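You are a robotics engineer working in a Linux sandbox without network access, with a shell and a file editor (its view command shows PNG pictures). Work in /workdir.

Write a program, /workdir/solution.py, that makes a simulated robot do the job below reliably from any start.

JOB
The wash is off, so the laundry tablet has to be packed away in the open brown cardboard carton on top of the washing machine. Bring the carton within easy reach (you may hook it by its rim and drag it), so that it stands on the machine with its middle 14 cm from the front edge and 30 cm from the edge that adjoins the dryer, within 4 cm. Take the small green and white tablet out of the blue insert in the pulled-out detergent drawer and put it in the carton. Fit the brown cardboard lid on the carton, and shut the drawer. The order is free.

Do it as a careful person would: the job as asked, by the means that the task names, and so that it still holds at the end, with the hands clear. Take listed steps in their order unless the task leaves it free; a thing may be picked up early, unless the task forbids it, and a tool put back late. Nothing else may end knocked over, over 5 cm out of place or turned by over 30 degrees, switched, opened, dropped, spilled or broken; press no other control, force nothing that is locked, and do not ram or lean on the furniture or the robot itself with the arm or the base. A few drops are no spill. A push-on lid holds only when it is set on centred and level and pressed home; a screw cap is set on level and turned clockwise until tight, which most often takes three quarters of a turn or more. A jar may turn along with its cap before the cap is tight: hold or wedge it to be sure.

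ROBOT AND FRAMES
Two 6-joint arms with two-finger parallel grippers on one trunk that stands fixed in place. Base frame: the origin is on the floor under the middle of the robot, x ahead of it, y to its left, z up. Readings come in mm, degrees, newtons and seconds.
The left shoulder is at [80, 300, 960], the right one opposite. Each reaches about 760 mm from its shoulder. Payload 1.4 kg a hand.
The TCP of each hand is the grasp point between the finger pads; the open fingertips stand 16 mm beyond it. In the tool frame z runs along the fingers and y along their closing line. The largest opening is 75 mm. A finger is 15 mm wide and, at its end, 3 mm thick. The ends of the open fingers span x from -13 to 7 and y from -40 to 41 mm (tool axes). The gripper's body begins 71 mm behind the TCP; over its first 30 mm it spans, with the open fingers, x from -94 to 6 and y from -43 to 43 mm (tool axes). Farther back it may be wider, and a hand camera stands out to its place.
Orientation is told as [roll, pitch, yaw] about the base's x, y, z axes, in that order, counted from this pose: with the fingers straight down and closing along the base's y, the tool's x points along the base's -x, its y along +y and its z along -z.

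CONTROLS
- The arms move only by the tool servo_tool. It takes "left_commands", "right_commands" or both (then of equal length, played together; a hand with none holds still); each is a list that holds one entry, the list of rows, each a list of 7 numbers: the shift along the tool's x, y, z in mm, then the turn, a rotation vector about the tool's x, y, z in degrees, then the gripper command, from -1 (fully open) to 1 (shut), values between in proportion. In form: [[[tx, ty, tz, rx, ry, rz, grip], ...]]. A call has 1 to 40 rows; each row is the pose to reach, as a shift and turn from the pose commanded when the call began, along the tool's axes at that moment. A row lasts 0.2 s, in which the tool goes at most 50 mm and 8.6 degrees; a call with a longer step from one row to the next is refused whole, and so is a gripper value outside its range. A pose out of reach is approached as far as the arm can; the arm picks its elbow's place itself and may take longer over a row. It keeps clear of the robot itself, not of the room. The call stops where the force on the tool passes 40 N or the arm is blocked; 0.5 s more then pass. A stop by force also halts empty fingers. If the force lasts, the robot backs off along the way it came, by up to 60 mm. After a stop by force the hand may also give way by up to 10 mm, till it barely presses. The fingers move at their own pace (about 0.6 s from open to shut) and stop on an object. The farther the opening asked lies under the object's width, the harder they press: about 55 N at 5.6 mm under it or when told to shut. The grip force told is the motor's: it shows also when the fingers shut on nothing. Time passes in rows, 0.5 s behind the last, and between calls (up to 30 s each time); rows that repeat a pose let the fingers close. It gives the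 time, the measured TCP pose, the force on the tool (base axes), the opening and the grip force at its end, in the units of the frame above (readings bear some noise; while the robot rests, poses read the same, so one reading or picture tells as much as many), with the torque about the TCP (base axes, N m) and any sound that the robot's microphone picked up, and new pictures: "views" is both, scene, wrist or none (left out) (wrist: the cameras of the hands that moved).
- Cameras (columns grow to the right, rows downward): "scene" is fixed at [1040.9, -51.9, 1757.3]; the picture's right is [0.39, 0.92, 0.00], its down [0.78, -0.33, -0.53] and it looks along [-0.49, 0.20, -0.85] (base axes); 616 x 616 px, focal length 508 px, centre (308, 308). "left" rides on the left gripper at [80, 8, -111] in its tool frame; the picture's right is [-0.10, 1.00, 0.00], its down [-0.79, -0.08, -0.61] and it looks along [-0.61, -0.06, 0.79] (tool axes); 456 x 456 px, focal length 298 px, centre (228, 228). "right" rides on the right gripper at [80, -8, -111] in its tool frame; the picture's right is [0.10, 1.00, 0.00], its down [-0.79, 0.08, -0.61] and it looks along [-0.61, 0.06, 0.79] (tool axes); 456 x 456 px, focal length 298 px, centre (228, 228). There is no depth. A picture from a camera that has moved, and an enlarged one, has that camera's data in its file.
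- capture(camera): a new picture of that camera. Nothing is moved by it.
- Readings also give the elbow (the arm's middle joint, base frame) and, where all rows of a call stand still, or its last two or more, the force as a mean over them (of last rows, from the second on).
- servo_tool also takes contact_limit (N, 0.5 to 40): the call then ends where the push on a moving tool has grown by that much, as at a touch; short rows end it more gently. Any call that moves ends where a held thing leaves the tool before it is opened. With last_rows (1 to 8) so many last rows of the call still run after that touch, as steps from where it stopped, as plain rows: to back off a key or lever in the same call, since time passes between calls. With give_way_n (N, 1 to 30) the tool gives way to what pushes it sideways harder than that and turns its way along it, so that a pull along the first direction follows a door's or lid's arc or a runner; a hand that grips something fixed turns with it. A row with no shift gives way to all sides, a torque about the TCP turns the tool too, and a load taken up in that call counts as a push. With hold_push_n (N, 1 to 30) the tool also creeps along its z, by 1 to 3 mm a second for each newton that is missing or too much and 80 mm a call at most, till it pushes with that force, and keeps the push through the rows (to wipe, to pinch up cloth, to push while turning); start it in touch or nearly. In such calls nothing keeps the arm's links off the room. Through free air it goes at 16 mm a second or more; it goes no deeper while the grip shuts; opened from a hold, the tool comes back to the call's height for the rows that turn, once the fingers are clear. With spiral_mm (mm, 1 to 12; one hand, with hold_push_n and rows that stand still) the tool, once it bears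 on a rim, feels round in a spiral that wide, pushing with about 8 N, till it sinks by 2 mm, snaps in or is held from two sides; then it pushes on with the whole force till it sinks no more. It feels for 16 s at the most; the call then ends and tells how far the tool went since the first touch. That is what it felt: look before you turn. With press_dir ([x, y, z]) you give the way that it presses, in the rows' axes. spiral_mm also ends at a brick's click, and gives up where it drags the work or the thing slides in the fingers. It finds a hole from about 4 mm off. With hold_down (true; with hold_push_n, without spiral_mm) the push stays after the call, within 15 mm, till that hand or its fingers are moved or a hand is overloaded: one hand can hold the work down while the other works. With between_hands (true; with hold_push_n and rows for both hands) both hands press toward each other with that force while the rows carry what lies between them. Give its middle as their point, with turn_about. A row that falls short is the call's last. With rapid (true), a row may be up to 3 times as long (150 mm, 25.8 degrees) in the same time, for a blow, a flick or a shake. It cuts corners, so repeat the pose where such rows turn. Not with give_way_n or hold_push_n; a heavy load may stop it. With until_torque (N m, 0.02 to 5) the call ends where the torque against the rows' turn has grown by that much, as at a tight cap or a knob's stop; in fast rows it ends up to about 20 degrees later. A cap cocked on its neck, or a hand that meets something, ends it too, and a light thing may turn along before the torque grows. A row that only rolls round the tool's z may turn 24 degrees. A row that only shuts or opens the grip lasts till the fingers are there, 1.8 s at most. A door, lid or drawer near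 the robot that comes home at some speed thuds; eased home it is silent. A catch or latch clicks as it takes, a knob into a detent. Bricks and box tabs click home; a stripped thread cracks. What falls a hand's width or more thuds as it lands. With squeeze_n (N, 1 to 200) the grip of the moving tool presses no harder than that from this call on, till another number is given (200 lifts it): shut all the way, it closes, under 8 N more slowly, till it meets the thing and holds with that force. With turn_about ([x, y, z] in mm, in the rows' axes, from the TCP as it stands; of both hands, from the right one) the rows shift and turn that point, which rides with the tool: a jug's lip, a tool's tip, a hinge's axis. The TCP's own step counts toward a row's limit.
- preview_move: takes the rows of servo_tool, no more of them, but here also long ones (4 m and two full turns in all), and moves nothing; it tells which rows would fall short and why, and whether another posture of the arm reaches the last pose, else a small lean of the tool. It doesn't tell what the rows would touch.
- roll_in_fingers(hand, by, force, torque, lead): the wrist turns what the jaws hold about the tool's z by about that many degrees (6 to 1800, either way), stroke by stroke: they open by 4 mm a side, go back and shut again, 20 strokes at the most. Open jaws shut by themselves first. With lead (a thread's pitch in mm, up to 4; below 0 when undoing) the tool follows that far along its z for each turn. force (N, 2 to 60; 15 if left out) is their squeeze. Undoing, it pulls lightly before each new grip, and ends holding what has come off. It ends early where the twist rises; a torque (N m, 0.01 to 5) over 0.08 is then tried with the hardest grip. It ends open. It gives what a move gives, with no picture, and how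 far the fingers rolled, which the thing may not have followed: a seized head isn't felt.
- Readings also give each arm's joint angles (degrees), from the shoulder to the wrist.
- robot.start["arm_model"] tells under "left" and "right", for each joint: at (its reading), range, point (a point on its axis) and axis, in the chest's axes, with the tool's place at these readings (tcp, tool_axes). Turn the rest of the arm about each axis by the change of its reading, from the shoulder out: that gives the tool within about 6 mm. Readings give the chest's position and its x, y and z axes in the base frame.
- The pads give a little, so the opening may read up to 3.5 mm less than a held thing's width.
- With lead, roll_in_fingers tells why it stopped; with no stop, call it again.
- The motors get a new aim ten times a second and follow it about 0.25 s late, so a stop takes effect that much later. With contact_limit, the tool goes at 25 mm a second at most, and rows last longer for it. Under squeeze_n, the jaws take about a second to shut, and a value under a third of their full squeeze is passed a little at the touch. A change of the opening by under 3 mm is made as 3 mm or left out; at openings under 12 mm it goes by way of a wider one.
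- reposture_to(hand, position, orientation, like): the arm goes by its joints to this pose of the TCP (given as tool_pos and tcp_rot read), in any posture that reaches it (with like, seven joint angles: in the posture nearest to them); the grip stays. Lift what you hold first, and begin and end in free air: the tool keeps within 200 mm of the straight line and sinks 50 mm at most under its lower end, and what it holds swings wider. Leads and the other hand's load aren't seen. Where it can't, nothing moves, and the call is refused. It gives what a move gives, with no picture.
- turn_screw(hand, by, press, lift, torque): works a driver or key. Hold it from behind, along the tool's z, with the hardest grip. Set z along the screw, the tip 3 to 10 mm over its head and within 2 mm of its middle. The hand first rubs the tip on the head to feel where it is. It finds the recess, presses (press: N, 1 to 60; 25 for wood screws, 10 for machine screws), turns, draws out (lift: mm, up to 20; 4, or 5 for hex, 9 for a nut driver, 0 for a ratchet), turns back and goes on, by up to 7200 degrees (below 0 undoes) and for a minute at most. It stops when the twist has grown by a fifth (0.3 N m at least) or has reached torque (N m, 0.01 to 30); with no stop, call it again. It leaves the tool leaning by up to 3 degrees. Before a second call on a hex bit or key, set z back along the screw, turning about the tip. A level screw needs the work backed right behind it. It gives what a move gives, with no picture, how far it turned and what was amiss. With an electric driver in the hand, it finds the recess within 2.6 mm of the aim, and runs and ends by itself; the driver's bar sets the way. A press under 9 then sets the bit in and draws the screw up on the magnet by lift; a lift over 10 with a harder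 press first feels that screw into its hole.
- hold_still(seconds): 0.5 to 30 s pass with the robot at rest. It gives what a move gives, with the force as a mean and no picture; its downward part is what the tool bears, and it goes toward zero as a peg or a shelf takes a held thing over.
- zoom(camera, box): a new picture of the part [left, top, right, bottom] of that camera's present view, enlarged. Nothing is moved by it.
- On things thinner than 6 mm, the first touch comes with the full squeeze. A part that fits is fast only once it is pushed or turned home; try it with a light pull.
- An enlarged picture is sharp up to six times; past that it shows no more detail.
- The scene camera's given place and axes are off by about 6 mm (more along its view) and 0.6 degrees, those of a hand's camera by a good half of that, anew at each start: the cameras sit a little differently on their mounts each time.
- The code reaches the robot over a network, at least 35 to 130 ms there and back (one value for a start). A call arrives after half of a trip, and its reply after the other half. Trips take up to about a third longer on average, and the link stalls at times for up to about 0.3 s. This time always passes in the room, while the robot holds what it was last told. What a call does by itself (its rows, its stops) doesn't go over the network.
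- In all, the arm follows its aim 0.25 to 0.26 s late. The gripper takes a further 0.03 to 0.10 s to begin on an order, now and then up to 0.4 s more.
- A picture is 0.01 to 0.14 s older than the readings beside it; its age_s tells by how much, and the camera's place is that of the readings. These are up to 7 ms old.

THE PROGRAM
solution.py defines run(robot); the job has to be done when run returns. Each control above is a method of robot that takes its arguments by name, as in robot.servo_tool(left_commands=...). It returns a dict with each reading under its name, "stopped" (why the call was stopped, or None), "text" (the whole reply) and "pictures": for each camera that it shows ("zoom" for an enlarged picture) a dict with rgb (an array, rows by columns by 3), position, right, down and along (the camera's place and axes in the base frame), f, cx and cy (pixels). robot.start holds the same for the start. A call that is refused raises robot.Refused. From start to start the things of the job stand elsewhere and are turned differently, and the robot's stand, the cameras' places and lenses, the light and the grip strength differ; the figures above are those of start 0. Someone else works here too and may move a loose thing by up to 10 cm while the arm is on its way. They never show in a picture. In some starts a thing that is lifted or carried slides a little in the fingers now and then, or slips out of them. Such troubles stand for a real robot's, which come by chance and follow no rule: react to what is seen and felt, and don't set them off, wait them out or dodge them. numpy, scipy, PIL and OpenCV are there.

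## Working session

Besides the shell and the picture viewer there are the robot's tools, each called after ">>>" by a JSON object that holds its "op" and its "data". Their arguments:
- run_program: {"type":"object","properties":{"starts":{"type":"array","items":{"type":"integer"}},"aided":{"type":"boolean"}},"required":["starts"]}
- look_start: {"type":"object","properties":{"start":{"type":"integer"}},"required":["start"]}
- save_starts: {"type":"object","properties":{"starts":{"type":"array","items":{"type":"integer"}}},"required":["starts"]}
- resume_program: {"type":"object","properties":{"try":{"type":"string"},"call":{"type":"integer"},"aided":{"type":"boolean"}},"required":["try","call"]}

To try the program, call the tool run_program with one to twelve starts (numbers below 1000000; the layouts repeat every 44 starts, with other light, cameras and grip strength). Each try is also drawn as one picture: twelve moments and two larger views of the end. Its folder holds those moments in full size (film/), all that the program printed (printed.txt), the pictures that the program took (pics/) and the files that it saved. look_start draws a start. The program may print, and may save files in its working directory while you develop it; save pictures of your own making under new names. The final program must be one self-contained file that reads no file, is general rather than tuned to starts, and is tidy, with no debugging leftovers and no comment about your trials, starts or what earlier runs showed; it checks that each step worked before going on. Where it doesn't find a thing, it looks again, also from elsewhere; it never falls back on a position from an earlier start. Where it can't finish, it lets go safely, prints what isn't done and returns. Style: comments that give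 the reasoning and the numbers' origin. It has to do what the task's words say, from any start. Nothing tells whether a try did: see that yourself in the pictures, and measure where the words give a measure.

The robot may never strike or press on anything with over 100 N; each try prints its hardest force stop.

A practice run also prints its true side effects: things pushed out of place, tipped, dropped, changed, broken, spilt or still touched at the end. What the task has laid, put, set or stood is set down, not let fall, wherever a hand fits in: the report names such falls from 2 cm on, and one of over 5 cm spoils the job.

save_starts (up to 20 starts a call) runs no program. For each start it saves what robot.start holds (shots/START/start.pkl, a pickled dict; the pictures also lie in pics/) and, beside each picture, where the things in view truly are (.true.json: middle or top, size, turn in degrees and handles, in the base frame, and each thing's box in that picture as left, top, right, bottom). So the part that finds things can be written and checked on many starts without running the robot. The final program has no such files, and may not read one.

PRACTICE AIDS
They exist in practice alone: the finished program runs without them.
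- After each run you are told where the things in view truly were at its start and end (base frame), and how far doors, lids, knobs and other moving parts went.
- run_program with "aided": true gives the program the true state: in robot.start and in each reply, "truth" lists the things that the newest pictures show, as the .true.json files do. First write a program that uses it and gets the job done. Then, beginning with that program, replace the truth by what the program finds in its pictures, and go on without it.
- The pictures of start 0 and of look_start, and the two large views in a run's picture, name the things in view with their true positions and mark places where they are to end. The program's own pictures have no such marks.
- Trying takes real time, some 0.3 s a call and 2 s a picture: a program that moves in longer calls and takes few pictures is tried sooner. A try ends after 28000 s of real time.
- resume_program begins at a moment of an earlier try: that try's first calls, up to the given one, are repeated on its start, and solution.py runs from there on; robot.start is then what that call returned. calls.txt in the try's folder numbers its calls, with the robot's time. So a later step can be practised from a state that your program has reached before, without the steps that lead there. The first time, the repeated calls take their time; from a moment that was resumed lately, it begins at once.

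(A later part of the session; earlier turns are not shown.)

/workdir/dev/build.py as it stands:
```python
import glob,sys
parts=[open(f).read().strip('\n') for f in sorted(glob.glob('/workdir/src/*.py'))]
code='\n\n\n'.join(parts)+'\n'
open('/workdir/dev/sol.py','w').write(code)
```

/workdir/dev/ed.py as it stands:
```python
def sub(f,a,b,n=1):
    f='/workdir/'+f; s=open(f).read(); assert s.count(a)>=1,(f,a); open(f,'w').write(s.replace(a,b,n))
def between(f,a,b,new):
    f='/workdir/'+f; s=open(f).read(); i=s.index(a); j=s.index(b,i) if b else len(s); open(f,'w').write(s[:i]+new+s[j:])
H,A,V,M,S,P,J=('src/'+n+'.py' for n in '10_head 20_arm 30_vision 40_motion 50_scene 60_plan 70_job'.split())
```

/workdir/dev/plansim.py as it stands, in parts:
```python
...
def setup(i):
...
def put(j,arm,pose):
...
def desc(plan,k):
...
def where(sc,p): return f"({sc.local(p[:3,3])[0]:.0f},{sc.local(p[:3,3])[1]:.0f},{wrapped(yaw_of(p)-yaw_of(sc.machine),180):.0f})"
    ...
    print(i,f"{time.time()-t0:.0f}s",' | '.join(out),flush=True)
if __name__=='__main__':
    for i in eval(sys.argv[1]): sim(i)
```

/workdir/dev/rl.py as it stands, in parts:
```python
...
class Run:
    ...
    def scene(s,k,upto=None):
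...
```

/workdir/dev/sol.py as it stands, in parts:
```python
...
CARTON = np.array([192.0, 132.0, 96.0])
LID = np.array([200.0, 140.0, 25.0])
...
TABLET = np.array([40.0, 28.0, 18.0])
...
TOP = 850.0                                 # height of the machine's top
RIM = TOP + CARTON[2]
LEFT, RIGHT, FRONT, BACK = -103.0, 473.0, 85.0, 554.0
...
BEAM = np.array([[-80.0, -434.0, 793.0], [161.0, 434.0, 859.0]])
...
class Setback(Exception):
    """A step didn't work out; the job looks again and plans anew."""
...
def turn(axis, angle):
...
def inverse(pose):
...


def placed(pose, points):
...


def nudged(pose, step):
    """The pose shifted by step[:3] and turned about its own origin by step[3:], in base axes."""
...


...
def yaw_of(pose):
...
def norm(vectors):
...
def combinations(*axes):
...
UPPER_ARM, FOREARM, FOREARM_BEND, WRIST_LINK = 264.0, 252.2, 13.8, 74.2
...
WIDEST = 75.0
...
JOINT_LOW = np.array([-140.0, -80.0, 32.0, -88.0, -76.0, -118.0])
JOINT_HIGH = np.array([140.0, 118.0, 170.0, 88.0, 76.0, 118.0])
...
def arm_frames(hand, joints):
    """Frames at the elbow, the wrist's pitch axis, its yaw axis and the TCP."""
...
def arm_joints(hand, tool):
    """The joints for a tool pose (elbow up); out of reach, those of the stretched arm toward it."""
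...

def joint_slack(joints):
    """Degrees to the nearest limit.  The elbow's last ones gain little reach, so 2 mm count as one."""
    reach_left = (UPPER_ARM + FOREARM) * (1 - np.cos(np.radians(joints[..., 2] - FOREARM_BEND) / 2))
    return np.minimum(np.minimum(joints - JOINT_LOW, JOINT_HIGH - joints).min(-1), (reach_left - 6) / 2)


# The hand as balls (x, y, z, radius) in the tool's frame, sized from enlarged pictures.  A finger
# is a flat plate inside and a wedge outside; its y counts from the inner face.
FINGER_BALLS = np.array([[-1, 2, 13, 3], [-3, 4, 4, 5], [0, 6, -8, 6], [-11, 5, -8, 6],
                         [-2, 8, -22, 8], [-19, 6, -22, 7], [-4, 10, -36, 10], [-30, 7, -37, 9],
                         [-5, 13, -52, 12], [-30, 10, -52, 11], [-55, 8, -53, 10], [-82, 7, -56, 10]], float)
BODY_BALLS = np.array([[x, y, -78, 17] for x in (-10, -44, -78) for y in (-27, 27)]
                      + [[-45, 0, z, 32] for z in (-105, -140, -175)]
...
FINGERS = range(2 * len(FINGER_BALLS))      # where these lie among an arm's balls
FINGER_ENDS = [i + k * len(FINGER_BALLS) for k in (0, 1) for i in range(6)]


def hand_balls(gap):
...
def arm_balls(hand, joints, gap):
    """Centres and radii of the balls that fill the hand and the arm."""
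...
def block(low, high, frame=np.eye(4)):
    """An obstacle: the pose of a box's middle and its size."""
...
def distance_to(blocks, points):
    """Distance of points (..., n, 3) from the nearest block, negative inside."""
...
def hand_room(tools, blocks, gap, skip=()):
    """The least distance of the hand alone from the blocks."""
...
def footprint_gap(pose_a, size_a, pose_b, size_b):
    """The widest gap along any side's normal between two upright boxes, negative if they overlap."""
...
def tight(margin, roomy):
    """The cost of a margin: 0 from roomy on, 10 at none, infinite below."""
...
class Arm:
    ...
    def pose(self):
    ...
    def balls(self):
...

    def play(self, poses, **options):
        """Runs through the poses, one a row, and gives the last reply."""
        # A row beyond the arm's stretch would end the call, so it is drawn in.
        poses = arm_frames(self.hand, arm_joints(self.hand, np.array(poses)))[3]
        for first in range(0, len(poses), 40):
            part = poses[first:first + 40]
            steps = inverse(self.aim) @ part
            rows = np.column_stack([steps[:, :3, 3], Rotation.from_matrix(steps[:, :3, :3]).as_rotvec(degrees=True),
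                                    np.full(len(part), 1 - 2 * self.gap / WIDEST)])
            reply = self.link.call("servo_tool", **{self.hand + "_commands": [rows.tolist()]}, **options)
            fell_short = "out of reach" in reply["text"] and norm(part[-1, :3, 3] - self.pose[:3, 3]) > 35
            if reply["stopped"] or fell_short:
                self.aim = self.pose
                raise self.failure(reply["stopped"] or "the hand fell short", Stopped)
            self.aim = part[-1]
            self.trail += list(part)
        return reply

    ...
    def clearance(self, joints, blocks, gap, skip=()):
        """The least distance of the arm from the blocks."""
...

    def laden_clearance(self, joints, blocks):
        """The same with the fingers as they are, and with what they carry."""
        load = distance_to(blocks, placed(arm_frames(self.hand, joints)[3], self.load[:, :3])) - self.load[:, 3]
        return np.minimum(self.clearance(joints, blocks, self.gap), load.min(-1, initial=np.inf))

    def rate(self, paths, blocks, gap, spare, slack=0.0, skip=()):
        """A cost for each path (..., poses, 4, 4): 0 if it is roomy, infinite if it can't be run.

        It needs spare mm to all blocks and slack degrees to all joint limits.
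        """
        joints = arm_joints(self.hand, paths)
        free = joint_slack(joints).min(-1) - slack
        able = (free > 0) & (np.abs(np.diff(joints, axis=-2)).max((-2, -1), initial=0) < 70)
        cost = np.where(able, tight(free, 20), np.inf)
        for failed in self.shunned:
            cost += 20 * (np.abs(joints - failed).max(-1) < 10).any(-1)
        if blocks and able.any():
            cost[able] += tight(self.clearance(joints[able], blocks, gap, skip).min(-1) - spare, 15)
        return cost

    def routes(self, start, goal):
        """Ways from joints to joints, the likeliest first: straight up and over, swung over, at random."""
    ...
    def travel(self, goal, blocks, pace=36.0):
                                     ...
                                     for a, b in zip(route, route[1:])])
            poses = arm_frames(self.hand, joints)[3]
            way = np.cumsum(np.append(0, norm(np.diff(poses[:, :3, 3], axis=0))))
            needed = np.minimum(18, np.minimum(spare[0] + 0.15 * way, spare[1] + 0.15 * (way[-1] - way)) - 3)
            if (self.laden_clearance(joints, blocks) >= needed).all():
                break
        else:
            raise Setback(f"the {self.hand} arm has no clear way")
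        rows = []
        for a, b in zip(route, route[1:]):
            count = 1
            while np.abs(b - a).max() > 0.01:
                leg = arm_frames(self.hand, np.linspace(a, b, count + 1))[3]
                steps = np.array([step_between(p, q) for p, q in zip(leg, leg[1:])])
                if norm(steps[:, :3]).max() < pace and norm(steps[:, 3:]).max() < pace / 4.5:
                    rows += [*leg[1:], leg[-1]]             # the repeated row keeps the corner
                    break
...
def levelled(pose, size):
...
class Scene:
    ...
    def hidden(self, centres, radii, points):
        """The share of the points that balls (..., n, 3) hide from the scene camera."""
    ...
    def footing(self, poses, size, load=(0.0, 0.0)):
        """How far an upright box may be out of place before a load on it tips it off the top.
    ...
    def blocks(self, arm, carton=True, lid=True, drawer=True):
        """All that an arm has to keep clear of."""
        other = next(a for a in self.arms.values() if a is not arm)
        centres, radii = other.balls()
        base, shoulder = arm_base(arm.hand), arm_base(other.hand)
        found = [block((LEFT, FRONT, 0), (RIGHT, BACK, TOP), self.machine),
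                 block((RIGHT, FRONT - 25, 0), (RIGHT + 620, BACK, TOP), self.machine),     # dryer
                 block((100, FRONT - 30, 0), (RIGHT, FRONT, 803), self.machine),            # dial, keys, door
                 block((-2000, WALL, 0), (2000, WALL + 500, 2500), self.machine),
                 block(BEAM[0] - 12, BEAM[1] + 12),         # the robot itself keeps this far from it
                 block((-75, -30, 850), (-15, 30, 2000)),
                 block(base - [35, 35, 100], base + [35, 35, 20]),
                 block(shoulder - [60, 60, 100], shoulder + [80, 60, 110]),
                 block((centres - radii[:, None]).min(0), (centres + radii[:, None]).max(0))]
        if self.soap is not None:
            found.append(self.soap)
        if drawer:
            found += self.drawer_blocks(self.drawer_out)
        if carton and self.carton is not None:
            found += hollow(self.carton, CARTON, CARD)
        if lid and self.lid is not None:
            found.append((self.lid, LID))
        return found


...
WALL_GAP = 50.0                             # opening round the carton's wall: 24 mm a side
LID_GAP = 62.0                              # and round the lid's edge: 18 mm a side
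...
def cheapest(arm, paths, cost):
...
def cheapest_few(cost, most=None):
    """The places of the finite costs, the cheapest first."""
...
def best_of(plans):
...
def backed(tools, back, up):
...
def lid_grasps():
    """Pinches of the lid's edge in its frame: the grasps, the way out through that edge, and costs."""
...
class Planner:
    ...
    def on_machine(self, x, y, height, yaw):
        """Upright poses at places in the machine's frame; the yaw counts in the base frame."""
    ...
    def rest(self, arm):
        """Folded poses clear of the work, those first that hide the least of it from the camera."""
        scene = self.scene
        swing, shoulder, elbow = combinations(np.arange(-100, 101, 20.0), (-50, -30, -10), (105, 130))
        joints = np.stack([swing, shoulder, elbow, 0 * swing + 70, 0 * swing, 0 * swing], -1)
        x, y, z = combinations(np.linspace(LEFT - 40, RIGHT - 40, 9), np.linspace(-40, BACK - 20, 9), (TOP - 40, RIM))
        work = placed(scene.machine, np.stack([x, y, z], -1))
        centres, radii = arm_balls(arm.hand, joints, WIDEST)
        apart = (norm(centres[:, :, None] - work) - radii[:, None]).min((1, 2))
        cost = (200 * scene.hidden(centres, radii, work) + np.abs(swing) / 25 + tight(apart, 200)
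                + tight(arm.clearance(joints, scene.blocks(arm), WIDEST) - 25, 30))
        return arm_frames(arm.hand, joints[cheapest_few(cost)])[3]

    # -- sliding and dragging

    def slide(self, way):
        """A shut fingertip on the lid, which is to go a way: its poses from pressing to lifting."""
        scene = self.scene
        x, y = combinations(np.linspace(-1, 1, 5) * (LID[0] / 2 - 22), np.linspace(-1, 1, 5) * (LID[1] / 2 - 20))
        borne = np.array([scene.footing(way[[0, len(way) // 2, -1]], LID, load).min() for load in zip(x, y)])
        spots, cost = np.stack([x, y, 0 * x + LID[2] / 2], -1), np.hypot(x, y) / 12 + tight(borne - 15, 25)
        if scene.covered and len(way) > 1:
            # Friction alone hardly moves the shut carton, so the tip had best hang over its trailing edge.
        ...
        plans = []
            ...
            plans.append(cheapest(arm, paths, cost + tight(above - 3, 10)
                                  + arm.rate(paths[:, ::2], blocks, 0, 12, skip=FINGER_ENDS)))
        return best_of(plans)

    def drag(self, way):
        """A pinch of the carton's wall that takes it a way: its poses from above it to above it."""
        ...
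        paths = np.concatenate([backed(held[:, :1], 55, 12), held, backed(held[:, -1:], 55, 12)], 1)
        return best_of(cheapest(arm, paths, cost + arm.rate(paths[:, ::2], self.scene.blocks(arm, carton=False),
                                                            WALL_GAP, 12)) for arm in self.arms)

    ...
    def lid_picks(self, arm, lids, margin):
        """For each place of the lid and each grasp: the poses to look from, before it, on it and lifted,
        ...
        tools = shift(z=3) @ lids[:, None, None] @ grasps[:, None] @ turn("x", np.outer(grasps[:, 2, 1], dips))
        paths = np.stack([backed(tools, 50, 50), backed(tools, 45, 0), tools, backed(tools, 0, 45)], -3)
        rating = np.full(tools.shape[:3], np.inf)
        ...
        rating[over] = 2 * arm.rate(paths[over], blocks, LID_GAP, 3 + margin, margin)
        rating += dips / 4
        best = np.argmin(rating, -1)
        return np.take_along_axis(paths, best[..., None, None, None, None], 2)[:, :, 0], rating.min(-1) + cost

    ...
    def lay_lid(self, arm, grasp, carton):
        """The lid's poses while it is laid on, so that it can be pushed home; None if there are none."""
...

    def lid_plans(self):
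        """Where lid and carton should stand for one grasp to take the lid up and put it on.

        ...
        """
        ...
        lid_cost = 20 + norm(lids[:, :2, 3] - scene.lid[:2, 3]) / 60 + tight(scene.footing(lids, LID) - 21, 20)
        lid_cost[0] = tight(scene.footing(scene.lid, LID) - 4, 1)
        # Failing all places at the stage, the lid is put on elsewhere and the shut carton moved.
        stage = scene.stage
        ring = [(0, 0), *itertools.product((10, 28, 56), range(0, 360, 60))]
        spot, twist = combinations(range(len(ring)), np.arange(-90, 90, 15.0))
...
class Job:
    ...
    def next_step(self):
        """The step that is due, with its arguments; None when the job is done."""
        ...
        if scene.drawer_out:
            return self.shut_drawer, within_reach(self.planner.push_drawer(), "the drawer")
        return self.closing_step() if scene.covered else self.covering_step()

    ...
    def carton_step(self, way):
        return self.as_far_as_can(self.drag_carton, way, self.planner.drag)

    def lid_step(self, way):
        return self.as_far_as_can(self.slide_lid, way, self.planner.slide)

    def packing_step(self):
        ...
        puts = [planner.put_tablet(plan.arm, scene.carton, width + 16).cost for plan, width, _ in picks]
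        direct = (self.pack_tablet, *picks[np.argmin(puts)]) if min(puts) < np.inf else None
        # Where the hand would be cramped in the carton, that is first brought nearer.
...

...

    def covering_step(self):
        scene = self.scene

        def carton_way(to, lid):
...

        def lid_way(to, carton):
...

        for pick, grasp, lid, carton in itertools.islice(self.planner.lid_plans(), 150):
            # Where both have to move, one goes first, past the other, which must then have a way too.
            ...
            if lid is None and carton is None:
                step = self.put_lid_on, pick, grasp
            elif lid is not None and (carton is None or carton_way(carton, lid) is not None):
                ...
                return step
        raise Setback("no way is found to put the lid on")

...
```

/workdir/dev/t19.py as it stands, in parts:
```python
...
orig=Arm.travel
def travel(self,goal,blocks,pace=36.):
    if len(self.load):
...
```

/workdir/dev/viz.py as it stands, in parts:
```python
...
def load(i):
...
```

```bash
cd /workdir/dev; cat > e1.py <<'EOF'
from ed import *
# 1. every pose of a drag or slide is rated
sub(P,"arm.rate(paths[:, ::2], blocks, 0, 12, skip=FINGER_ENDS)","arm.rate(paths, blocks, 0, 12, skip=FINGER_ENDS)")
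sub(P,"""        return best_of(cheapest(arm, paths, cost + arm.rate(paths[:, ::2], self.scene.blocks(arm, carton=False),
                                                            WALL_GAP, 12)) for arm in self.arms)""",
"""        return best_of(cheapest(arm, paths, cost + arm.rate(paths, self.scene.blocks(arm, carton=False), WALL_GAP, 12))
                       for arm in self.arms)""")
# 4. the wrist stays ahead of the swing axis
between(A,"def joint_slack(joints):","# The hand as balls",'''def joint_slack(joints):
    """Degrees to the nearest limit; 2 mm count as one at the arm's full stretch, and at the wrist's
    nearest place to the swing axis, where the real arm would flip to another posture."""
    _, shoulder, elbow, pitch, *_ = np.radians(np.moveaxis(joints, -1, 0))
    bend = elbow - np.radians(FOREARM_BEND)
    reach_left = (UPPER_ARM + FOREARM) * (1 - np.cos(bend / 2)) - 6
    wrist_out = (UPPER_ARM * np.sin(shoulder) + FOREARM * np.sin(shoulder + bend)
                 + WRIST_LINK * np.sin(shoulder + elbow + pitch)) - 50
    return np.minimum(np.minimum(joints - JOINT_LOW, JOINT_HIGH - joints).min(-1), np.minimum(reach_left, wrist_out) / 2)


''')
sub(A,"FINGER_ENDS = [i + k * len(FINGER_BALLS) for k in (0, 1) for i in range(6)]\n",
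"FINGER_ENDS = [i + k * len(FINGER_BALLS) for k in (0, 1) for i in range(6)]\nLIMBS = (slice(0, -7), slice(-7, -3), slice(-3, None))      # hand, forearm and upper arm\n")
# 2./3. travel with an allowance for each block; the other arm as three blocks
between(M,"    def laden_clearance(","    def rate(",'''    def laden_clearances(self, joints, blocks):
        """The distance from each block, with the fingers as they are and with what they carry."""
        centres, radii = arm_balls(self.hand, joints, self.gap)
        centres = np.concatenate([centres, placed(arm_frames(self.hand, joints)[3], self.load[:, :3])], -2)
        radii = np.append(radii, self.load[:, 3])
        return np.stack([(distance_to([one], centres) - radii).min(-1) for one in blocks], -1)

''')
sub(M,'''    def play(self, poses''','''    def hull(self):
        """The arm as blocks, for the other one to keep clear of."""
        swing = turn("z", arm_joints(self.hand, self.pose)[0])
        centres, radii = self.balls()
        low, high = (placed(inverse(swing), centres) + side * radii[:, None] for side in (-1, 1))
        return [block(low[limb].min(0), high[limb].max(0), swing) for limb in LIMBS]

    def play(self, poses''')
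between(M,"    def travel(self","        rows = []",'''    def clear_route(self, goal, blocks):
        """A route with 35 mm to spare, for sag and error, or else the roomiest.  A block that is nearer
        than that at the start or the goal only has to be left behind steadily."""
        ends = arm_joints(self.hand, np.array([self.aim, goal]))
        spare = self.laden_clearances(ends, blocks)
        low, high = np.minimum(JOINT_LOW, ends.min(0)), np.maximum(JOINT_HIGH, ends.max(0))
        best, most = None, 5.0
        for tried, route in enumerate(self.routes(*ends)):
            route = np.clip(route, low, high)
            joints = np.concatenate([np.linspace(a, b, int(np.abs(b - a).max() / 1.5) + 2)
                                     for a, b in zip(route, route[1:])])
            if joint_slack(joints).min() < min(joint_slack(ends).min(), 0) - 1:
                continue
            tips = arm_frames(self.hand, joints)[3][:, :3, 3]
            way = np.cumsum(np.append(0, norm(np.diff(tips, axis=0))))[:, None]
            due = np.minimum(spare[0] + 0.1 * way, spare[1] + 0.1 * (way[-1] - way)) - 4
            clear = self.laden_clearances(joints, blocks)
            room = clear.min(initial=np.inf, where=clear < due)
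            if room > most:
                best, most = route, room
            if most >= max(35 - tried / 5, 18):
                break
        if best is None:
            raise Setback(f"the {self.hand} arm has no clear way")
        return best

    def travel(self, goal, blocks, pace=36.0):
        """Goes to a pose through free air."""
        route = self.clear_route(goal, blocks)
''')
sub(S,"        centres, radii = other.balls()\n","")
sub(S,"                 block((centres - radii[:, None]).min(0), (centres + radii[:, None]).max(0))]","                 *other.hull()]")
sub(P,"np.linspace(-40, BACK - 20, 9), (TOP - 40, RIM))","np.linspace(-40, BACK - 20, 9), (TOP - 40, RIM))")
between(P,"        centres, radii = arm_balls(arm.hand, joints, WIDEST)\n        apart","        return arm_frames(arm.hand, joints[cheapest_few",'''        centres, radii = arm_balls(arm.hand, joints, WIDEST)
        # The other arm needs the room over the top and along its edges, up to a carried lid's height.
        room = block((LEFT - 80, -40, TOP - 40), (RIGHT, BACK - 100, RIM + 150), scene.machine)
        apart = (distance_to([room], centres) - radii).min(-1)
        cost = (200 * scene.hidden(centres, radii, work) + np.abs(swing) / 25 + np.maximum(80 - apart, 0) / 8
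                + tight(arm.clearance(joints, scene.blocks(arm), WIDEST) - 25, 30) + tight(joint_slack(joints), 30))
''')
sub(P,"backed(tools, 0, 45)], -3)","backed(tools, 0, 85)], -3)")
EOF
python3 e1.py; python3 build.py; cat > t20.py <<'EOF'
from plansim import *
for i in (0,3,9,5,21,27,33,12):
    j=setup(i); out=[]
    for a in j.arms.values():
        R=j.planner.rest(a); put(j,a,R[0])
        out.append(f"{a.hand} {arm_joints(a.hand,R[:10:3])[:,:3].round().astype(int).tolist()} tcp {R[0][:3,3].round()}")
    print(i,j.scene.machine[:2,3].round(),round(float(yaw_of(j.scene.machine))),*out)
EOF
OMP_NUM_THREADS=1 python3 t20.py
```

```text
0 [404. -58.] 0 left [[-80, -30, 105], [-80, -10, 130], [80, -50, 130], [-100, -30, 105]] tcp [  97.   93. 1088.] right [[0, -10, 105], [-20, -10, 105], [-20, -30, 105], [-40, -30, 105]] tcp [ 302. -300. 1015.]
3 [404. -58.] 0 left [[-80, -30, 105], [-80, -10, 130], [80, -50, 130], [-100, -30, 105]] tcp [  97.   93. 1088.] right [[0, -10, 105], [-20, -10, 105], [-20, -30, 105], [-40, -30, 105]] tcp [ 302. -300. 1015.]
9 [504.  42.] 0 left [[-60, -30, 130], [60, -30, 105], [-80, -30, 130], [-40, -30, 105]] tcp [129. 181. 961.] right [[0, -10, 105], [-20, -10, 105], [-20, -30, 105], [-40, -10, 105]] tcp [ 302. -300. 1015.]
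5 [593.  38.] -135 left [[0, -10, 105], [-20, -10, 105], [-20, -30, 105], [40, -10, 105]] tcp [ 302.  300. 1015.] right [[-60, -10, 105], [-60, -30, 130], [-80, -10, 105], [80, -30, 105]] tcp [ 181. -510. 1015.]
21 [468. 315.] 45 left [[-60, -10, 105], [-60, -30, 130], [-40, -10, 105], [-80, -30, 130]] tcp [ 181.   90. 1015.] right [[0, -10, 105], [-20, -10, 105], [-20, -30, 105], [40, -10, 105]] tcp [ 302. -300. 1015.]
27 [468. 315.] 45 left [[-60, -10, 105], [-60, -30, 130], [-40, -10, 105], [-80, -30, 130]] tcp [ 181.   90. 1015.] right [[0, -10, 105], [-20, -10, 105], [-20, -30, 105], [40, -10, 105]] tcp [ 302. -300. 1015.]
33 [404. -58.] 0 left [[-80, -30, 105], [-80, -10, 130], [80, -50, 130], [-100, -30, 105]] tcp [  97.   93. 1088.] right [[0, -10, 105], [-20, -10, 105], [-20, -30, 105], [-40, -30, 105]] tcp [ 302. -300. 1015.]
12 [404. -58.] 0 left [[-80, -30, 105], [-80, -10, 130], [80, -50, 130], [-100, -30, 105]] tcp [  97.   93. 1088.] right [[0, -10, 105], [-20, -10, 105], [-20, -30, 105], [-40, -30, 105]] tcp [ 302. -300. 1015.]
```

```bash
cd /workdir/dev; cat > e1.py <<'EOF'
from ed import *
sub(P,"""        rating += dips / 4
""","""        # The robot refuses to near its beam, and the hand's error may add 20 mm toward that.
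        rating += dips / 4 + 2 * tight(hand_room(paths[..., 1:3, :, :], [block(*BEAM)], LID_GAP).min(-1) - 25, 30)
""")
EOF
python3 e1.py; python3 build.py; (OMP_NUM_THREADS=1 python3 plansim.py 'range(0,44,2)' > ps0.txt 2>&1 &  OMP_NUM_THREADS=1 python3 plansim.py 'range(1,44,2)' > ps1.txt 2>&1; wait); cat ps0.txt ps1.txt | sort -n | awk -F'|' '{print substr($1,1,70), NF-1, $NF}' | cut -c1-190
```

```text
0 4s carton(340,452,-14) lid(-16,413,-89) M[404. -58.]  6  LID r c6 dip12 q[-62, 54, 73] off 11 G[ 97. -19.] fit0 N0/inf/0/6
1 4s carton(289,335,-84) lid(13,388,-34) M[454.  -8.]  6  LID r c8 dip12 q[-65, 32, -98] off 16 G[-32. -67.] fit3 N0/5/2/inf
2 4s carton(221,357,-37) lid(-35,415,-75) M[ 554. -108.]  6  LID r c5 dip12 q[-40, -33, 98] off 16 G[31. 67.] fit0 N0/29/1/inf
3 5s carton(268,416,8) lid(-12,257,73) M[404. -58.]  6  LID r c12 dip12 q[-72, 46, 77] off 5 G[-97.  20.] fit6 N0/inf/0/6
4 4s carton(211,382,-65) lid(-8,463,83) M[504. -58.]  6  LID r c7 dip12 q[-50, 28, -97] off 16 G[ 97. -56.] fit0 N0/inf/0/9
5 5s carton(274,482,-6) lid(2,400,-50) M[593.  38.]  7  LID l c2 dip3 q[-57, 39, 88] off 16 G[97.  0.] fit2 N0/1/inf/7
6 6s carton(328,453,-19) lid(7,309,13) M[404. -58.]  8  LID r c31 dip12 q[-53, 23, -95] off 19 G[-85. -67.] fit1 N0/14/1/14
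7 7s carton(292,411,6) lid(-14,451,61) M[454.  -8.]  7  LID r c8 dip12 q[-64, 37, -99] off 10 G[-97.  21.] fit8 N0/5/3/inf
8 4s carton(155,451,86) lid(-30,405,-78) M[454.  -8.]  5  LID r c6 dip12 q[-53, 46, 77] off 17 G[97.  1.] fit0 N0/inf/0/7
9 4s carton(265,335,-8) lid(-28,310,-5) M[504.  42.]  6  LID r c10 dip12 q[-51, 29, -97] off 16 G[86. 67.] fit3 N6/inf/0/6
10 3s carton(235,296,56) lid(-25,420,74) M[454.  -8.]  5  LID r c10 dip12 q[-70, 33, -98] off 17 G[-97.  57.] fit0 N0/inf/0/16
11 4s carton(248,436,-17) lid(9,418,13) M[454.  -8.]  6  LID r c11 dip12 q[-67, 33, -98] off 12 G[85. 67.] fit0 N3/inf/0/3
12 4s carton(236,437,34) lid(-20,346,-76) M[404. -58.]  5  LID r c7 dip12 q[-62, 49, 76] off 16 G[-97.  -1.] fit2 N0/inf/0/9
13 6s carton(254,316,20) lid(5,286,46) M[ 504. -108.]  7  LID r c9 dip12 q[-64, 16, -93] off 15 G[-97.   2.] fit5 N0/0/4/inf
14 3s carton(256,287,-23) lid(22,231,-64) M[593.  38.]  5  LID l c9 dip12 q[-45, -11, -88] off 14 G[ 97. -55.] fit0 N1/6/0/inf
15 16s carton(356,349,87) lid(18,194,58) M[593.  38.]  11  LID l c14 dip12 q[-41, 36, -99] off 23 G[86. 67.] fit0 N0/2/13/inf
16 4s carton(329,439,2) lid(13,241,44) M[ 454. -108.]  6  LID r c13 dip12 q[-71, 33, -98] off 8 G[98. -2.] fit0 N0/0/3/inf
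17 5s carton(260,485,9) lid(40,440,-84) M[ 454. -108.]  6  LID r c8 dip12 q[-59, 54, 73] off 6 G[-97.  -1.] fit2 N0/inf/0/9
18 3s carton(256,421,-53) lid(-20,373,84) M[404. 142.]  5  LID r c11 dip12 q[-62, 10, -92] off 16 G[-97.  38.] fit6 N7/inf/2/7
19 4s carton(265,425,-33) lid(-29,423,-73) M[404. 142.]  6  LID r c10 dip12 q[-61, 18, -94] off 13 G[ 97. -38.] fit3 N7/inf/1/7
20 5s carton(337,337,8) lid(49,187,-80) M[404.  42.]  6  LID r c5 dip3 q[-70, 55, 86] off 7 G[-97.  -1.] fit0 N0/5/3/inf
21 4s carton(354,466,88) lid(78,343,-60) M[468. 315.]  7  LID l c31 dip12 q[-53, 65, 63] off 7 G[ 87. -67.] fit9 N3/inf/2/11
22 4s carton(223,453,35) lid(-23,388,-86) M[404. 142.]  6  LID r c5 dip12 q[-61, 18, -94] off 11 G[ 97. -19.] fit0 N3/inf/0/11
23 3s carton(308,484,-88) lid(-17,416,45) M[404.  42.]  5  LID r c44 dip12 q[-23, 18, -94] off 12 G[ 98. -41.] fit0 N0/5/3/inf
24 4s carton(263,388,-32) lid(-44,397,-90) M[454.  -8.]  6  LID r c9 dip12 q[-63, 42, -101] off 13 G[97.  1.] fit0 N0/inf/0/6
25 7s carton(236,435,37) lid(-14,272,14) M[454.  -8.]  7  LID r c9 dip12 q[-61, 49, 76] off 15 G[85. 67.] fit0 N0/inf/1/14
26 5s carton(201,410,-3) lid(-23,469,71) M[ 554. -108.]  6  LID r c6 dip12 q[-54, 19, -94] off 11 G[-97.  39.] fit1 N0/18/1/inf
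27 3s carton(191,404,72) lid(-21,338,81) M[468. 315.]  5  LID l c119 dip12 q[-76, 55, 72] off 44 G[ 86. -67.] fit5 N0/14/3/inf
28 4s carton(330,443,-18) lid(13,409,-63) M[404. -58.]  6  LID r c13 dip12 q[-58, 52, 74] off 4 G[ 98. -17.] fit9 N0/inf/1/9
29 3s carton(252,467,68) lid(31,434,-77) M[468. 315.]  5  LID l c75 dip12 q[-79, 54, 73] off 24 G[-88.  67.] fit5 N3/inf/1/12
30 2s carton(344,406,44) lid(1,377,-34) M[404. -58.]  4  FAIL no way is found to put the lid on
31 3s carton(217,355,-3) lid(-19,373,18) M[454.  -8.]  5  LID r c12 dip12 q[-68, 44, -102] off 12 G[85. 67.] fit1 N4/inf/0/3
32 4s carton(227,465,37) lid(-9,216,46) M[ 454. -108.]  5  LID r c14 dip12 q[-70, 32, -98] off 10 G[-98.   2.] fit3 N0/13/0/inf
33 4s carton(272,336,-78) lid(75,458,79) M[404. -58.]  6  LID r c8 dip12 q[-71, 40, 80] off 6 G[97. 20.] fit0 N0/inf/1/9
34 3s carton(257,442,-28) lid(-28,425,-5) M[404.  42.]  5  LID r c27 dip3 q[-78, 64, -96] off 14 G[62. 67.] fit0 N0/inf/1/11
35 3s carton(242,335,-78) lid(1,466,-24) M[ 454. -108.]  5  LID r c13 dip12 q[-62, 35, -99] off 18 G[-32. -67.] fit0 N0/1/2/inf
36 4s carton(363,379,31) lid(26,327,47) M[404. -58.]  6  LID r c35 dip12 q[-60, 27, -96] off 15 G[-98.   2.] fit3 N0/5/1/inf
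37 4s carton(188,481,-90) lid(16,181,-33) M[ 454. -108.]  5  LID r c9 dip12 q[-70, 36, -99] off 21 G[32. 67.] fit3 N0/1/6/inf
38 6s carton(312,472,11) lid(6,354,-6) M[ 454. -108.]  7  LID r c9 dip12 q[-70, 33, -98] off 3 G[-60. -67.] fit10 N0/7/1/inf
39 4s carton(202,348,35) lid(-11,327,84) M[454. -58.]  5  LID r c5 dip12 q[-59, 48, 76] off 15 G[97.  1.] fit0 N0/inf/0/9
40 4s carton(254,428,42) lid(-21,400,-78) M[504. -58.]  6  LID r c6 dip3 q[-69, 55, 86] off 16 G[ 97. -18.] fit1 N0/inf/0/8
41 5s carton(230,422,83) lid(19,373,82) M[ 504. -108.]  6  LID r c10 dip12 q[-57, 32, -98] off 11 G[ 97. -56.] fit4 N0/10/0/inf
42 4s carton(327,373,-51) lid(13,379,-38) M[454.  -8.]  6  LID r c6 dip12 q[-60, 27, 84] off 15 G[ 60. -67.] fit0 N0/inf/1/inf
43 4s carton(281,457,51) lid(-12,440,-22) M[454.  -8.]  6  LID r c12 dip12 q[-63, 42, -101] off 13 G[-62. -67.] fit5 N0/7/2/inf
```

```bash
cd /workdir/dev; cat > t21.py <<'EOF'
from plansim import *
import sol
def upto(i,seed=None):
    rng=np.random.default_rng(i if seed is None else seed); j=setup(i); sc=j.scene
    for n in ('drag_carton','slide_lid','pack_tablet','shut_drawer','put_lid_on'): setattr(j,n,n)
    for a in j.arms.values(): put(j,a,j.planner.rest(a)[0])
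    rough=lambda p: nudged(p,rng.normal(size=6)*[3,3,0,0,0,2.5])
    while True:
        if sc.packed and not sc.drawer_out: return j
        name,*a=j.next_step()
        if name=='drag_carton': sc.carton=rough(a[1][-1])
        if name=='slide_lid': sc.lid=rough(a[1][-1])
        if name=='pack_tablet' and len(a)>3:
            t=a[3][-1]@inverse(a[0].poses[-1])@sc.tablet; sc.tablet=rough(levelled(t,TABLET)); continue
        if name=='pack_tablet': sc.packed=True
        if name=='shut_drawer': sc.drawer_out=0
if __name__=='__main__':
  for i in eval(sys.argv[1]):
    j=upto(i); sc=j.scene; pl=j.planner
    print(i,'C',where(sc,sc.carton),'L',where(sc,sc.lid))
    plans=list(pl.lid_plans()); print(' plans',len(plans))
    for pick,g,lid,carton in plans[:200:25]:
        L=pl.lay_lid(pick.arm,g,sc.carton if carton is None else carton)
        print('  ',desc(pick,2),g,pl.lid_grasps[0][g][:2,3].round(),'lid',None if lid is None else (where(sc,lid),sc.way(sc.lid,lid,LID,(sc.carton,CARTON)) is not None),'carton',None if carton is None else where(sc,carton),'lay',L is not None)
    x, y = np.hstack([combinations(np.arange(-50, 151, 20.0), np.arange(124, 185, 10.0)),combinations(np.arange(-77, -20, 10.0), np.arange(190, 460, 30.0))])
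    lids=pl.on_machine(x,y,TOP+LID[2]/2,yaw_of(sc.lid)); lids=lids[sc.footing(lids,LID)>=23]
    for a in j.arms.values():
        p,c=pl.lid_picks(a,lids,4); ok=np.isfinite(c)
        print('  ',a.hand,'feasible picks',ok.sum(),'lids',ok.any(1).sum(),'grasps',ok.any(0).sum(),'min',c.min().round(),[where(sc,lids[k]) for k in np.argsort(c.min(1))[:4]])
EOF
OMP_NUM_THREADS=1 python3 t21.py '[30,27,29,23,36]'
```

```text
30 C (170,243,50) L (1,377,-34)
 plans 848
   r c63 dip12 q[-56, 52, 74] 157 [-59.  67.] lid ('(30,134,-34)', False) carton (165,241,-40) lay True
   r c68 dip12 q[-69, 33, 82] 155 [-60.  67.] lid ('(30,144,-34)', False) carton (170,250,-25) lay True
   r c70 dip12 q[-61, 50, 75] 145 [-29.  67.] lid ('(30,124,-34)', False) carton (170,250,-40) lay True
   r c72 dip12 q[-61, 50, 75] 145 [-29.  67.] lid ('(30,124,-34)', False) carton (170,232,-25) lay True
   r c75 dip12 q[-56, 50, 75] 169 [-85.  67.] lid ('(10,164,-34)', False) carton (165,241,-40) lay True
   r c77 dip12 q[-60, 50, 75] 169 [-85.  67.] lid ('(-10,154,-34)', False) carton (170,250,-70) lay True
   r c86 dip12 q[-75, 29, 83] 167 [-86.  67.] lid ('(-30,164,-34)', False) carton (175,241,-25) lay True
   r c101 dip12 q[-75, 28, 84] 167 [-86.  67.] lid ('(-30,174,-34)', False) carton (175,241,-40) lay True
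   left feasible picks 7 lids 7 grasps 2 min 19.0 ['(150,124,-34)', '(130,124,-34)', '(110,124,-34)', '(90,124,-34)']
   right feasible picks 658 lids 51 grasps 35 min 3.0 ['(130,124,-34)', '(150,124,-34)', '(110,124,-34)', '(90,124,-34)']
27 C (191,404,72) L (-21,338,81)
 plans 4
   l c185 dip12 q[-75, 57, 71] 341 [ 86. -67.] lid ('(50,124,81)', True) carton (221,239,-63) lay True
   left feasible picks 20 lids 17 grasps 2 min 14.0 ['(150,134,81)', '(150,124,81)', '(130,134,81)', '(50,124,81)']
   right feasible picks 11 lids 4 grasps 7 min 15.0 ['(-10,124,81)', '(-10,134,81)', '(10,124,81)', '(-10,144,81)']
29 C (252,467,68) L (31,434,-77)
 plans 25
   l c144 dip12 q[-78, 54, 73] 163 [-88.  67.] lid ('(-10,124,-77)', True) carton (179,215,-37) lay True
   left feasible picks 92 lids 40 grasps 6 min 6.0 ['(150,124,-77)', '(130,124,-77)', '(110,124,-77)', '(150,134,-77)']
   right feasible picks 3 lids 2 grasps 2 min 17.0 ['(-10,124,-77)', '(-10,134,-77)', '(-30,184,-77)', '(-10,144,-77)']
23 C (167,239,87) L (-17,416,45)
 plans 1425
   r c72 dip12 q[-23, 18, -94] 24 [ 98. -41.] lid None carton (165,239,27) lay True
   r c77 dip12 q[-23, 18, -94] 24 [ 98. -41.] lid None carton (170,230,57) lay True
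   r c90 dip12 q[-51, 22, -95] 37 [ 98. -22.] lid ('(-37,310,45)', True) carton (170,247,27) lay True
   r c91 dip12 q[-51, 22, -95] 37 [ 98. -22.] lid ('(-37,310,45)', True) carton (155,239,42) lay True
   r c92 dip12 q[-53, 23, -95] 50 [98. -2.] lid ('(-47,310,45)', True) carton (165,239,12) lay True
   r c94 dip12 q[-42, 20, -94] 50 [98. -2.] lid ('(-47,370,45)', True) carton (155,239,27) lay True
   r c94 dip12 q[-48, 21, -95] 50 [98. -2.] lid ('(-47,340,45)', True) carton (160,230,27) lay True
   r c95 dip12 q[-53, 23, -95] 50 [98. -2.] lid ('(-47,310,45)', True) carton (155,239,42) lay True
   left feasible picks 163 lids 36 grasps 9 min 8.0 ['(150,124,45)', '(130,124,45)', '(110,124,45)', '(150,134,45)']
   right feasible picks 1542 lids 72 grasps 57 min 3.0 ['(150,124,45)', '(150,134,45)', '(130,124,45)', '(110,124,45)']
36 C (194,240,31) L (26,327,47)
 plans 1954
   r c81 dip12 q[-69, 52, 74] 223 [-97.   2.] lid ('(10,124,47)', False) carton (170,250,-29) lay True
   r c86 dip12 q[-50, 24, -95] 224 [-98.   2.] lid ('(-57,430,47)', True) carton (170,250,31) lay True
   r c87 dip12 q[-60, 27, -96] 198 [-98.  41.] lid ('(-27,340,47)', True) carton (170,250,31) lay True
   r c88 dip12 q[-55, 25, -96] 224 [-98.   2.] lid ('(-57,400,47)', True) carton (170,232,-14) lay True
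   r c88 dip12 q[-64, 29, -97] 224 [-98.   2.] lid ('(-57,340,47)', True) carton (170,250,16) lay True
   r c88 dip12 q[-55, 25, -96] 224 [-98.   2.] lid ('(-57,400,47)', True) carton (160,250,16) lay True
   r c89 dip12 q[-64, 29, -97] 224 [-98.   2.] lid ('(-57,340,47)', True) carton (160,250,16) lay True
   r c89 dip12 q[-68, 31, -97] 224 [-98.   2.] lid ('(-57,310,47)', True) carton (165,241,31) lay True
   left feasible picks 108 lids 41 grasps 8 min 10.0 ['(150,144,47)', '(150,134,47)', '(150,124,47)', '(150,154,47)']
   right feasible picks 913 lids 88 grasps 52 min 4.0 ['(130,124,47)', '(150,124,47)', '(110,124,47)', '(110,134,47)']
```

```bash
cd /workdir/dev; cat > e1.py <<'EOF'
from ed import *
sub(P,"""        lid_cost[0] = tight(scene.footing(scene.lid, LID) - 4, 1)
""","""        lid_cost += [25 * (scene.way(scene.lid, lid, LID, (scene.carton, CARTON)) is None) for lid in lids]
        lid_cost[0] = tight(scene.footing(scene.lid, LID) - 4, 1)
""")
sub(P,"itertools.product((10, 28, 56), range(0, 360, 60))","itertools.product((10, 28, 56, 90, 130), range(0, 360, 60))")
sub(P,'''    def lid_plans(self):''','''    def yielding_way(self, lid):
        """A way for the carton to the nearest place where it lets the lid pass to a pose."""
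        scene = self.scene
        passage = scene.way(scene.lid, lid, LID, None)
        if passage is None:
            return None
        x, y = combinations(np.arange(100, 361, 20.0), np.arange(160, 461, 20.0))
        places = self.on_machine(x, y, TOP + CARTON[2] / 2, yaw_of(scene.carton))
        cost = (norm(places[:, :2, 3] - scene.carton[:2, 3]) / 10 + tight(scene.footing(places, CARTON) - 40, 10)
                + tight(footprint_gap(passage[:, None], LID, places, CARTON).min(0) - 20, 15))
        ways = (scene.way(scene.carton, places[i], CARTON, (scene.lid, LID)) for i in cheapest_few(cost, 25))
        return next((way for way in ways if way is not None and np.isfinite(self.drag(way).cost)), None)

    def lid_plans(self):''')
between(J,"        for pick, grasp, lid, carton in itertools.islice","        raise Setback(\"no way is found to put the lid on\")",'''        for pick, grasp, lid, carton in itertools.islice(planner.lid_plans(), 150):
            if planner.lay_lid(pick.arm, grasp, scene.carton if carton is None else carton) is None:
                continue
            if lid is None and carton is None:
                return self.put_lid_on, pick, grasp
            # Where both have to move, one goes first, past the other, which must then have a way too.
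            step = None
            if lid is not None and (carton is None or carton_way(carton, lid) is not None):
                step = self.lid_step(lid_way(lid, scene.carton))
            if not step and carton is not None and (lid is None or lid_way(lid, carton) is not None):
                step = self.carton_step(carton_way(carton, scene.lid))
            if not step and lid is not None and lid_way(lid, scene.carton) is None:
                step = self.carton_step(planner.yielding_way(lid))
            if step:
                return step
''')
sub(J,"""    def covering_step(self):
        scene = self.scene
""","""    def covering_step(self):
        scene, planner = self.scene, self.planner
""")
EOF
python3 e1.py; python3 build.py; (OMP_NUM_THREADS=1 python3 plansim.py '[30,27,6,34]' > ps0.txt 2>&1 &  OMP_NUM_THREADS=1 python3 plansim.py '[29,21,23,36,15]' > ps1.txt 2>&1; wait); cat ps0.txt ps1.txt | sort -n | sed 's/ dip[0-9]* q\[[^]]*\]//g'
```

```text
6 7s carton(328,453,-19) lid(7,309,13) M[404. -58.] | drag 11 (197,465,-19) l c2 | pick w40+20 l c10 put l c9 | drawer r c6 v0.87 | slide 11 (10,144,13) l c3 | slide 11 (-57,220,10) l c3 | slide 11 (-57,430,15) l c0 | drag 11 (165,241,-46) l c1 | LID r c31 off 19 G[-85. -67.] fit1 N0/14/1/14
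15 13s carton(356,349,87) lid(18,194,58) M[593.  38.] | slide 11 (-60,230,58) r c26 | pick w40+15 r c19 put r c9 | drawer l c2 v0.97 | slide 11 (-10,164,60) r c25 | drag 11 (200,229,72) r c1 | slide 11 (-10,174,59) r c18 | slide 11 (-10,144,60) r c24 | slide 11 (-30,174,55) r c27 | drag 11 (200,229,61) r c1 | drag 11 (200,229,12) r c2 | LID l c14 off 23 G[86. 67.] fit0 N0/2/13/inf
21 4s carton(354,466,88) lid(78,343,-60) M[468. 315.] | drag 11 (261,367,-62) l c3 | pick w40+20 l c9 put l c7 | drawer r c15 v0.87 | slide 11 (10,134,-60) l c1 | drag 11 (179,215,-34) l c2 | drag 11 (175,239,-31) l c1 | LID l c31 off 7 G[ 87. -67.] fit9 N3/inf/2/11
23 4s carton(308,484,-88) lid(-17,416,45) M[404.  42.] | drag 11 (165,239,-88) l c4 | pick w40+20 l c9 put l c3 | drawer r c3 v0.93 | drag 11 (165,239,27) l c1 | LID r c44 off 12 G[ 98. -41.] fit0 N0/5/3/inf
27 3s carton(191,404,72) lid(-21,338,81) M[468. 315.] | pick w40+20 l c9 put l c3 | drawer r c15 v0.87 | slide 11 (50,124,81) l c3 | drag 11 (221,239,-63) l c2 | LID l c119 off 44 G[ 86. -67.] fit5 N0/14/3/inf
29 4s carton(252,467,68) lid(31,434,-77) M[468. 315.] | pick w40+20 l c9 put l c7 | drawer r c15 v0.87 | slide 11 (-10,124,-77) l c4 | drag 11 (179,215,-37) l c11 | LID l c75 off 24 G[-88.  67.] fit5 N3/inf/1/12
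30 6s carton(344,406,44) lid(1,377,-34) M[404. -58.] | drag 11 (165,241,44) l c3 | pick w40+20 l c10 put l c3 | drawer r c6 v0.87 | drag 11 (280,280,50) l c2 | slide 11 (30,134,-34) l c0 | drag 11 (170,250,-24) l c3 | LID r c7 off 14 G[-30.  67.] fit0 N0/inf/1/9
34 3s carton(257,442,-28) lid(-28,425,-5) M[404.  42.] | drag 11 (165,239,-28) l c2 | pick w40+20 l c9 put l c10 | drawer r c3 v0.93 | slide 11 (-77,190,-5) l c4 | LID r c27 off 14 G[62. 67.] fit0 N0/inf/1/11
36 5s carton(363,379,31) lid(26,327,47) M[404. -58.] | drag 11 (197,241,31) l c6 | pick w40+20 l c10 put l c6 | drawer r c6 v0.87 | slide 11 (-57,370,47) l c0 | drag 11 (165,241,31) l c1 | LID r c35 off 15 G[-98.   2.] fit3 N0/5/1/inf
```

```bash
cd /workdir/dev; cat > t22.py <<'EOF'
from t21 import *
i=int(sys.argv[1]); j=upto(i); sc=j.scene; pl=j.planner; rng=np.random.default_rng(1)
for it in range(5):
    print('C',where(sc,sc.carton),'L',where(sc,sc.lid),'footing',sc.footing(sc.lid,LID).round())
    for a in j.arms.values():
        p,c=pl.lid_picks(a,sc.lid[None],0); print('    here',a.hand,np.isfinite(c).sum(),[(int(g),round(float(c[0,g]))) for g in cheapest_few(c[0],6)])
    plans=list(pl.lid_plans())
    stay=[p for p in plans if p[2] is None]
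    for pick,g,lid,carton in plans[:3]+stay[:2]:
        L=pl.lay_lid(pick.arm,g,sc.carton if carton is None else carton)
        print('  ',desc(pick,2),g,pl.lid_grasps[0][g][:2,3].round(),'lid',None if lid is None else where(sc,lid),'carton',None if carton is None else where(sc,carton),'lay',L is not None)
    name,*a=j.next_step(); rough=lambda p: nudged(p,rng.normal(size=6)*[3,3,0,0,0,2.5])
    if name=='drag_carton': sc.carton=rough(a[1][-1])
    elif name=='slide_lid': sc.lid=rough(a[1][-1])
    else: break
    print(name)
EOF
OMP_NUM_THREADS=1 python3 t22.py 6; OMP_NUM_THREADS=1 python3 t22.py 15
```

```text
C (201,470,-16) L (7,309,13) footing 70.0
    here left 0 []
    here right 0 []
   r c96 dip12 q[-54, 62, 66] 269 [-85. -67.] lid (10,144,13) carton (175,241,-76) lay True
   r c99 dip12 q[-54, 62, 66] 269 [-85. -67.] lid (10,144,13) carton (170,250,-76) lay True
   r c100 dip12 q[-70, 51, -105] 270 [-86. -67.] lid (-67,250,13) carton (165,241,-61) lay True
slide_lid
C (201,470,-16) L (11,146,14) footing 24.0
    here left 0 []
    here right 9 [(267, 10), (279, 13), (269, 18), (281, 22), (277, 25), (278, 27)]
   r c59 dip12 q[-51, 64, 65] 269 [-85. -67.] lid None carton (175,241,-76) lay True
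   r c63 dip12 q[-51, 64, 65] 269 [-85. -67.] lid None carton (170,250,-76) lay True
   r c91 dip12 q[-71, 48, 76] 267 [-85. -67.] lid None carton (179,265,-46) lay True
   r c59 dip12 q[-51, 64, 65] 269 [-85. -67.] lid None carton (175,241,-76) lay True
   r c63 dip12 q[-51, 64, 65] 269 [-85. -67.] lid None carton (170,250,-76) lay True
drag_carton
C (174,243,-74) L (11,146,14) footing 24.0
    here left 0 []
    here right 9 [(267, 10), (279, 13), (269, 18), (281, 22), (277, 25), (278, 27)]
   r c23 dip12 q[-51, 64, 65] 269 [-85. -67.] lid None carton None lay True
   r c50 dip12 q[-51, 64, 65] 269 [-85. -67.] lid None carton (175,241,-74) lay True
   r c54 dip12 q[-51, 64, 65] 269 [-85. -67.] lid None carton (170,250,-74) lay True
   r c23 dip12 q[-51, 64, 65] 269 [-85. -67.] lid None carton None lay True
   r c50 dip12 q[-51, 64, 65] 269 [-85. -67.] lid None carton (175,241,-74) lay True
C (356,349,87) L (-55,229,60) footing 45.0
    here left 0 []
    here right 0 []
   l c48 dip3 q[-61, -41, 93] 73 [97. 38.] lid (-10,154,60) carton (190,229,87) lay False
   l c49 dip3 q[-59, -43, 93] 60 [97. 19.] lid (-10,144,60) carton (190,229,87) lay False
   l c50 dip3 q[-45, -48, -87] 72 [97. 38.] lid (-10,154,60) carton (190,229,-78) lay False
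slide_lid
C (356,349,87) L (-12,163,61) footing 32.0
    here left 29 [(84, 5), (85, 5), (94, 5), (72, 6), (73, 6), (83, 7)]
    here right 11 [(94, 5), (96, 7), (98, 8), (93, 8), (92, 8), (100, 9)]
   l c25 dip3 q[-62, -38, 92] 85 [97. 55.] lid None carton (190,229,87) lay False
   l c27 dip3 q[-48, -45, -87] 84 [97. 55.] lid None carton (190,229,-78) lay False
   l c28 dip3 q[-62, -38, 92] 85 [97. 55.] lid None carton (200,229,87) lay False
   l c25 dip3 q[-62, -38, 92] 85 [97. 55.] lid None carton (190,229,87) lay False
   l c27 dip3 q[-48, -45, -87] 84 [97. 55.] lid None carton (190,229,-78) lay False
drag_carton
C (185,218,73) L (-12,163,61) footing 32.0
    here left 29 [(84, 5), (85, 5), (94, 5), (72, 6), (73, 6), (83, 7)]
    here right 11 [(94, 5), (96, 7), (98, 8), (93, 8), (92, 8), (100, 9)]
   l c8 dip3 q[-62, -38, 92] 85 [97. 55.] lid None carton None lay False
   l c26 dip3 q[-62, -38, 92] 85 [97. 55.] lid None carton (190,229,73) lay False
   l c27 dip3 q[-62, -38, 92] 85 [97. 55.] lid None carton (190,229,88) lay False
   l c8 dip3 q[-62, -38, 92] 85 [97. 55.] lid None carton None lay False
   l c26 dip3 q[-62, -38, 92] 85 [97. 55.] lid None carton (190,229,73) lay False
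drag_carton
C (202,228,58) L (-12,163,61) footing 32.0
    here left 29 [(84, 5), (85, 5), (94, 5), (72, 6), (73, 6), (83, 7)]
    here right 11 [(94, 5), (96, 7), (98, 8), (93, 8), (92, 8), (100, 9)]
   l c8 dip3 q[-48, -45, -87] 84 [97. 55.] lid None carton None lay True
   l c28 dip3 q[-62, -38, 92] 85 [97. 55.] lid None carton (190,229,73) lay False
   l c29 dip3 q[-62, -38, 92] 85 [97. 55.] lid None carton (190,229,88) lay False
   l c8 dip3 q[-48, -45, -87] 84 [97. 55.] lid None carton None lay True
   l c28 dip3 q[-62, -38, 92] 85 [97. 55.] lid None carton (190,229,73) lay False
```

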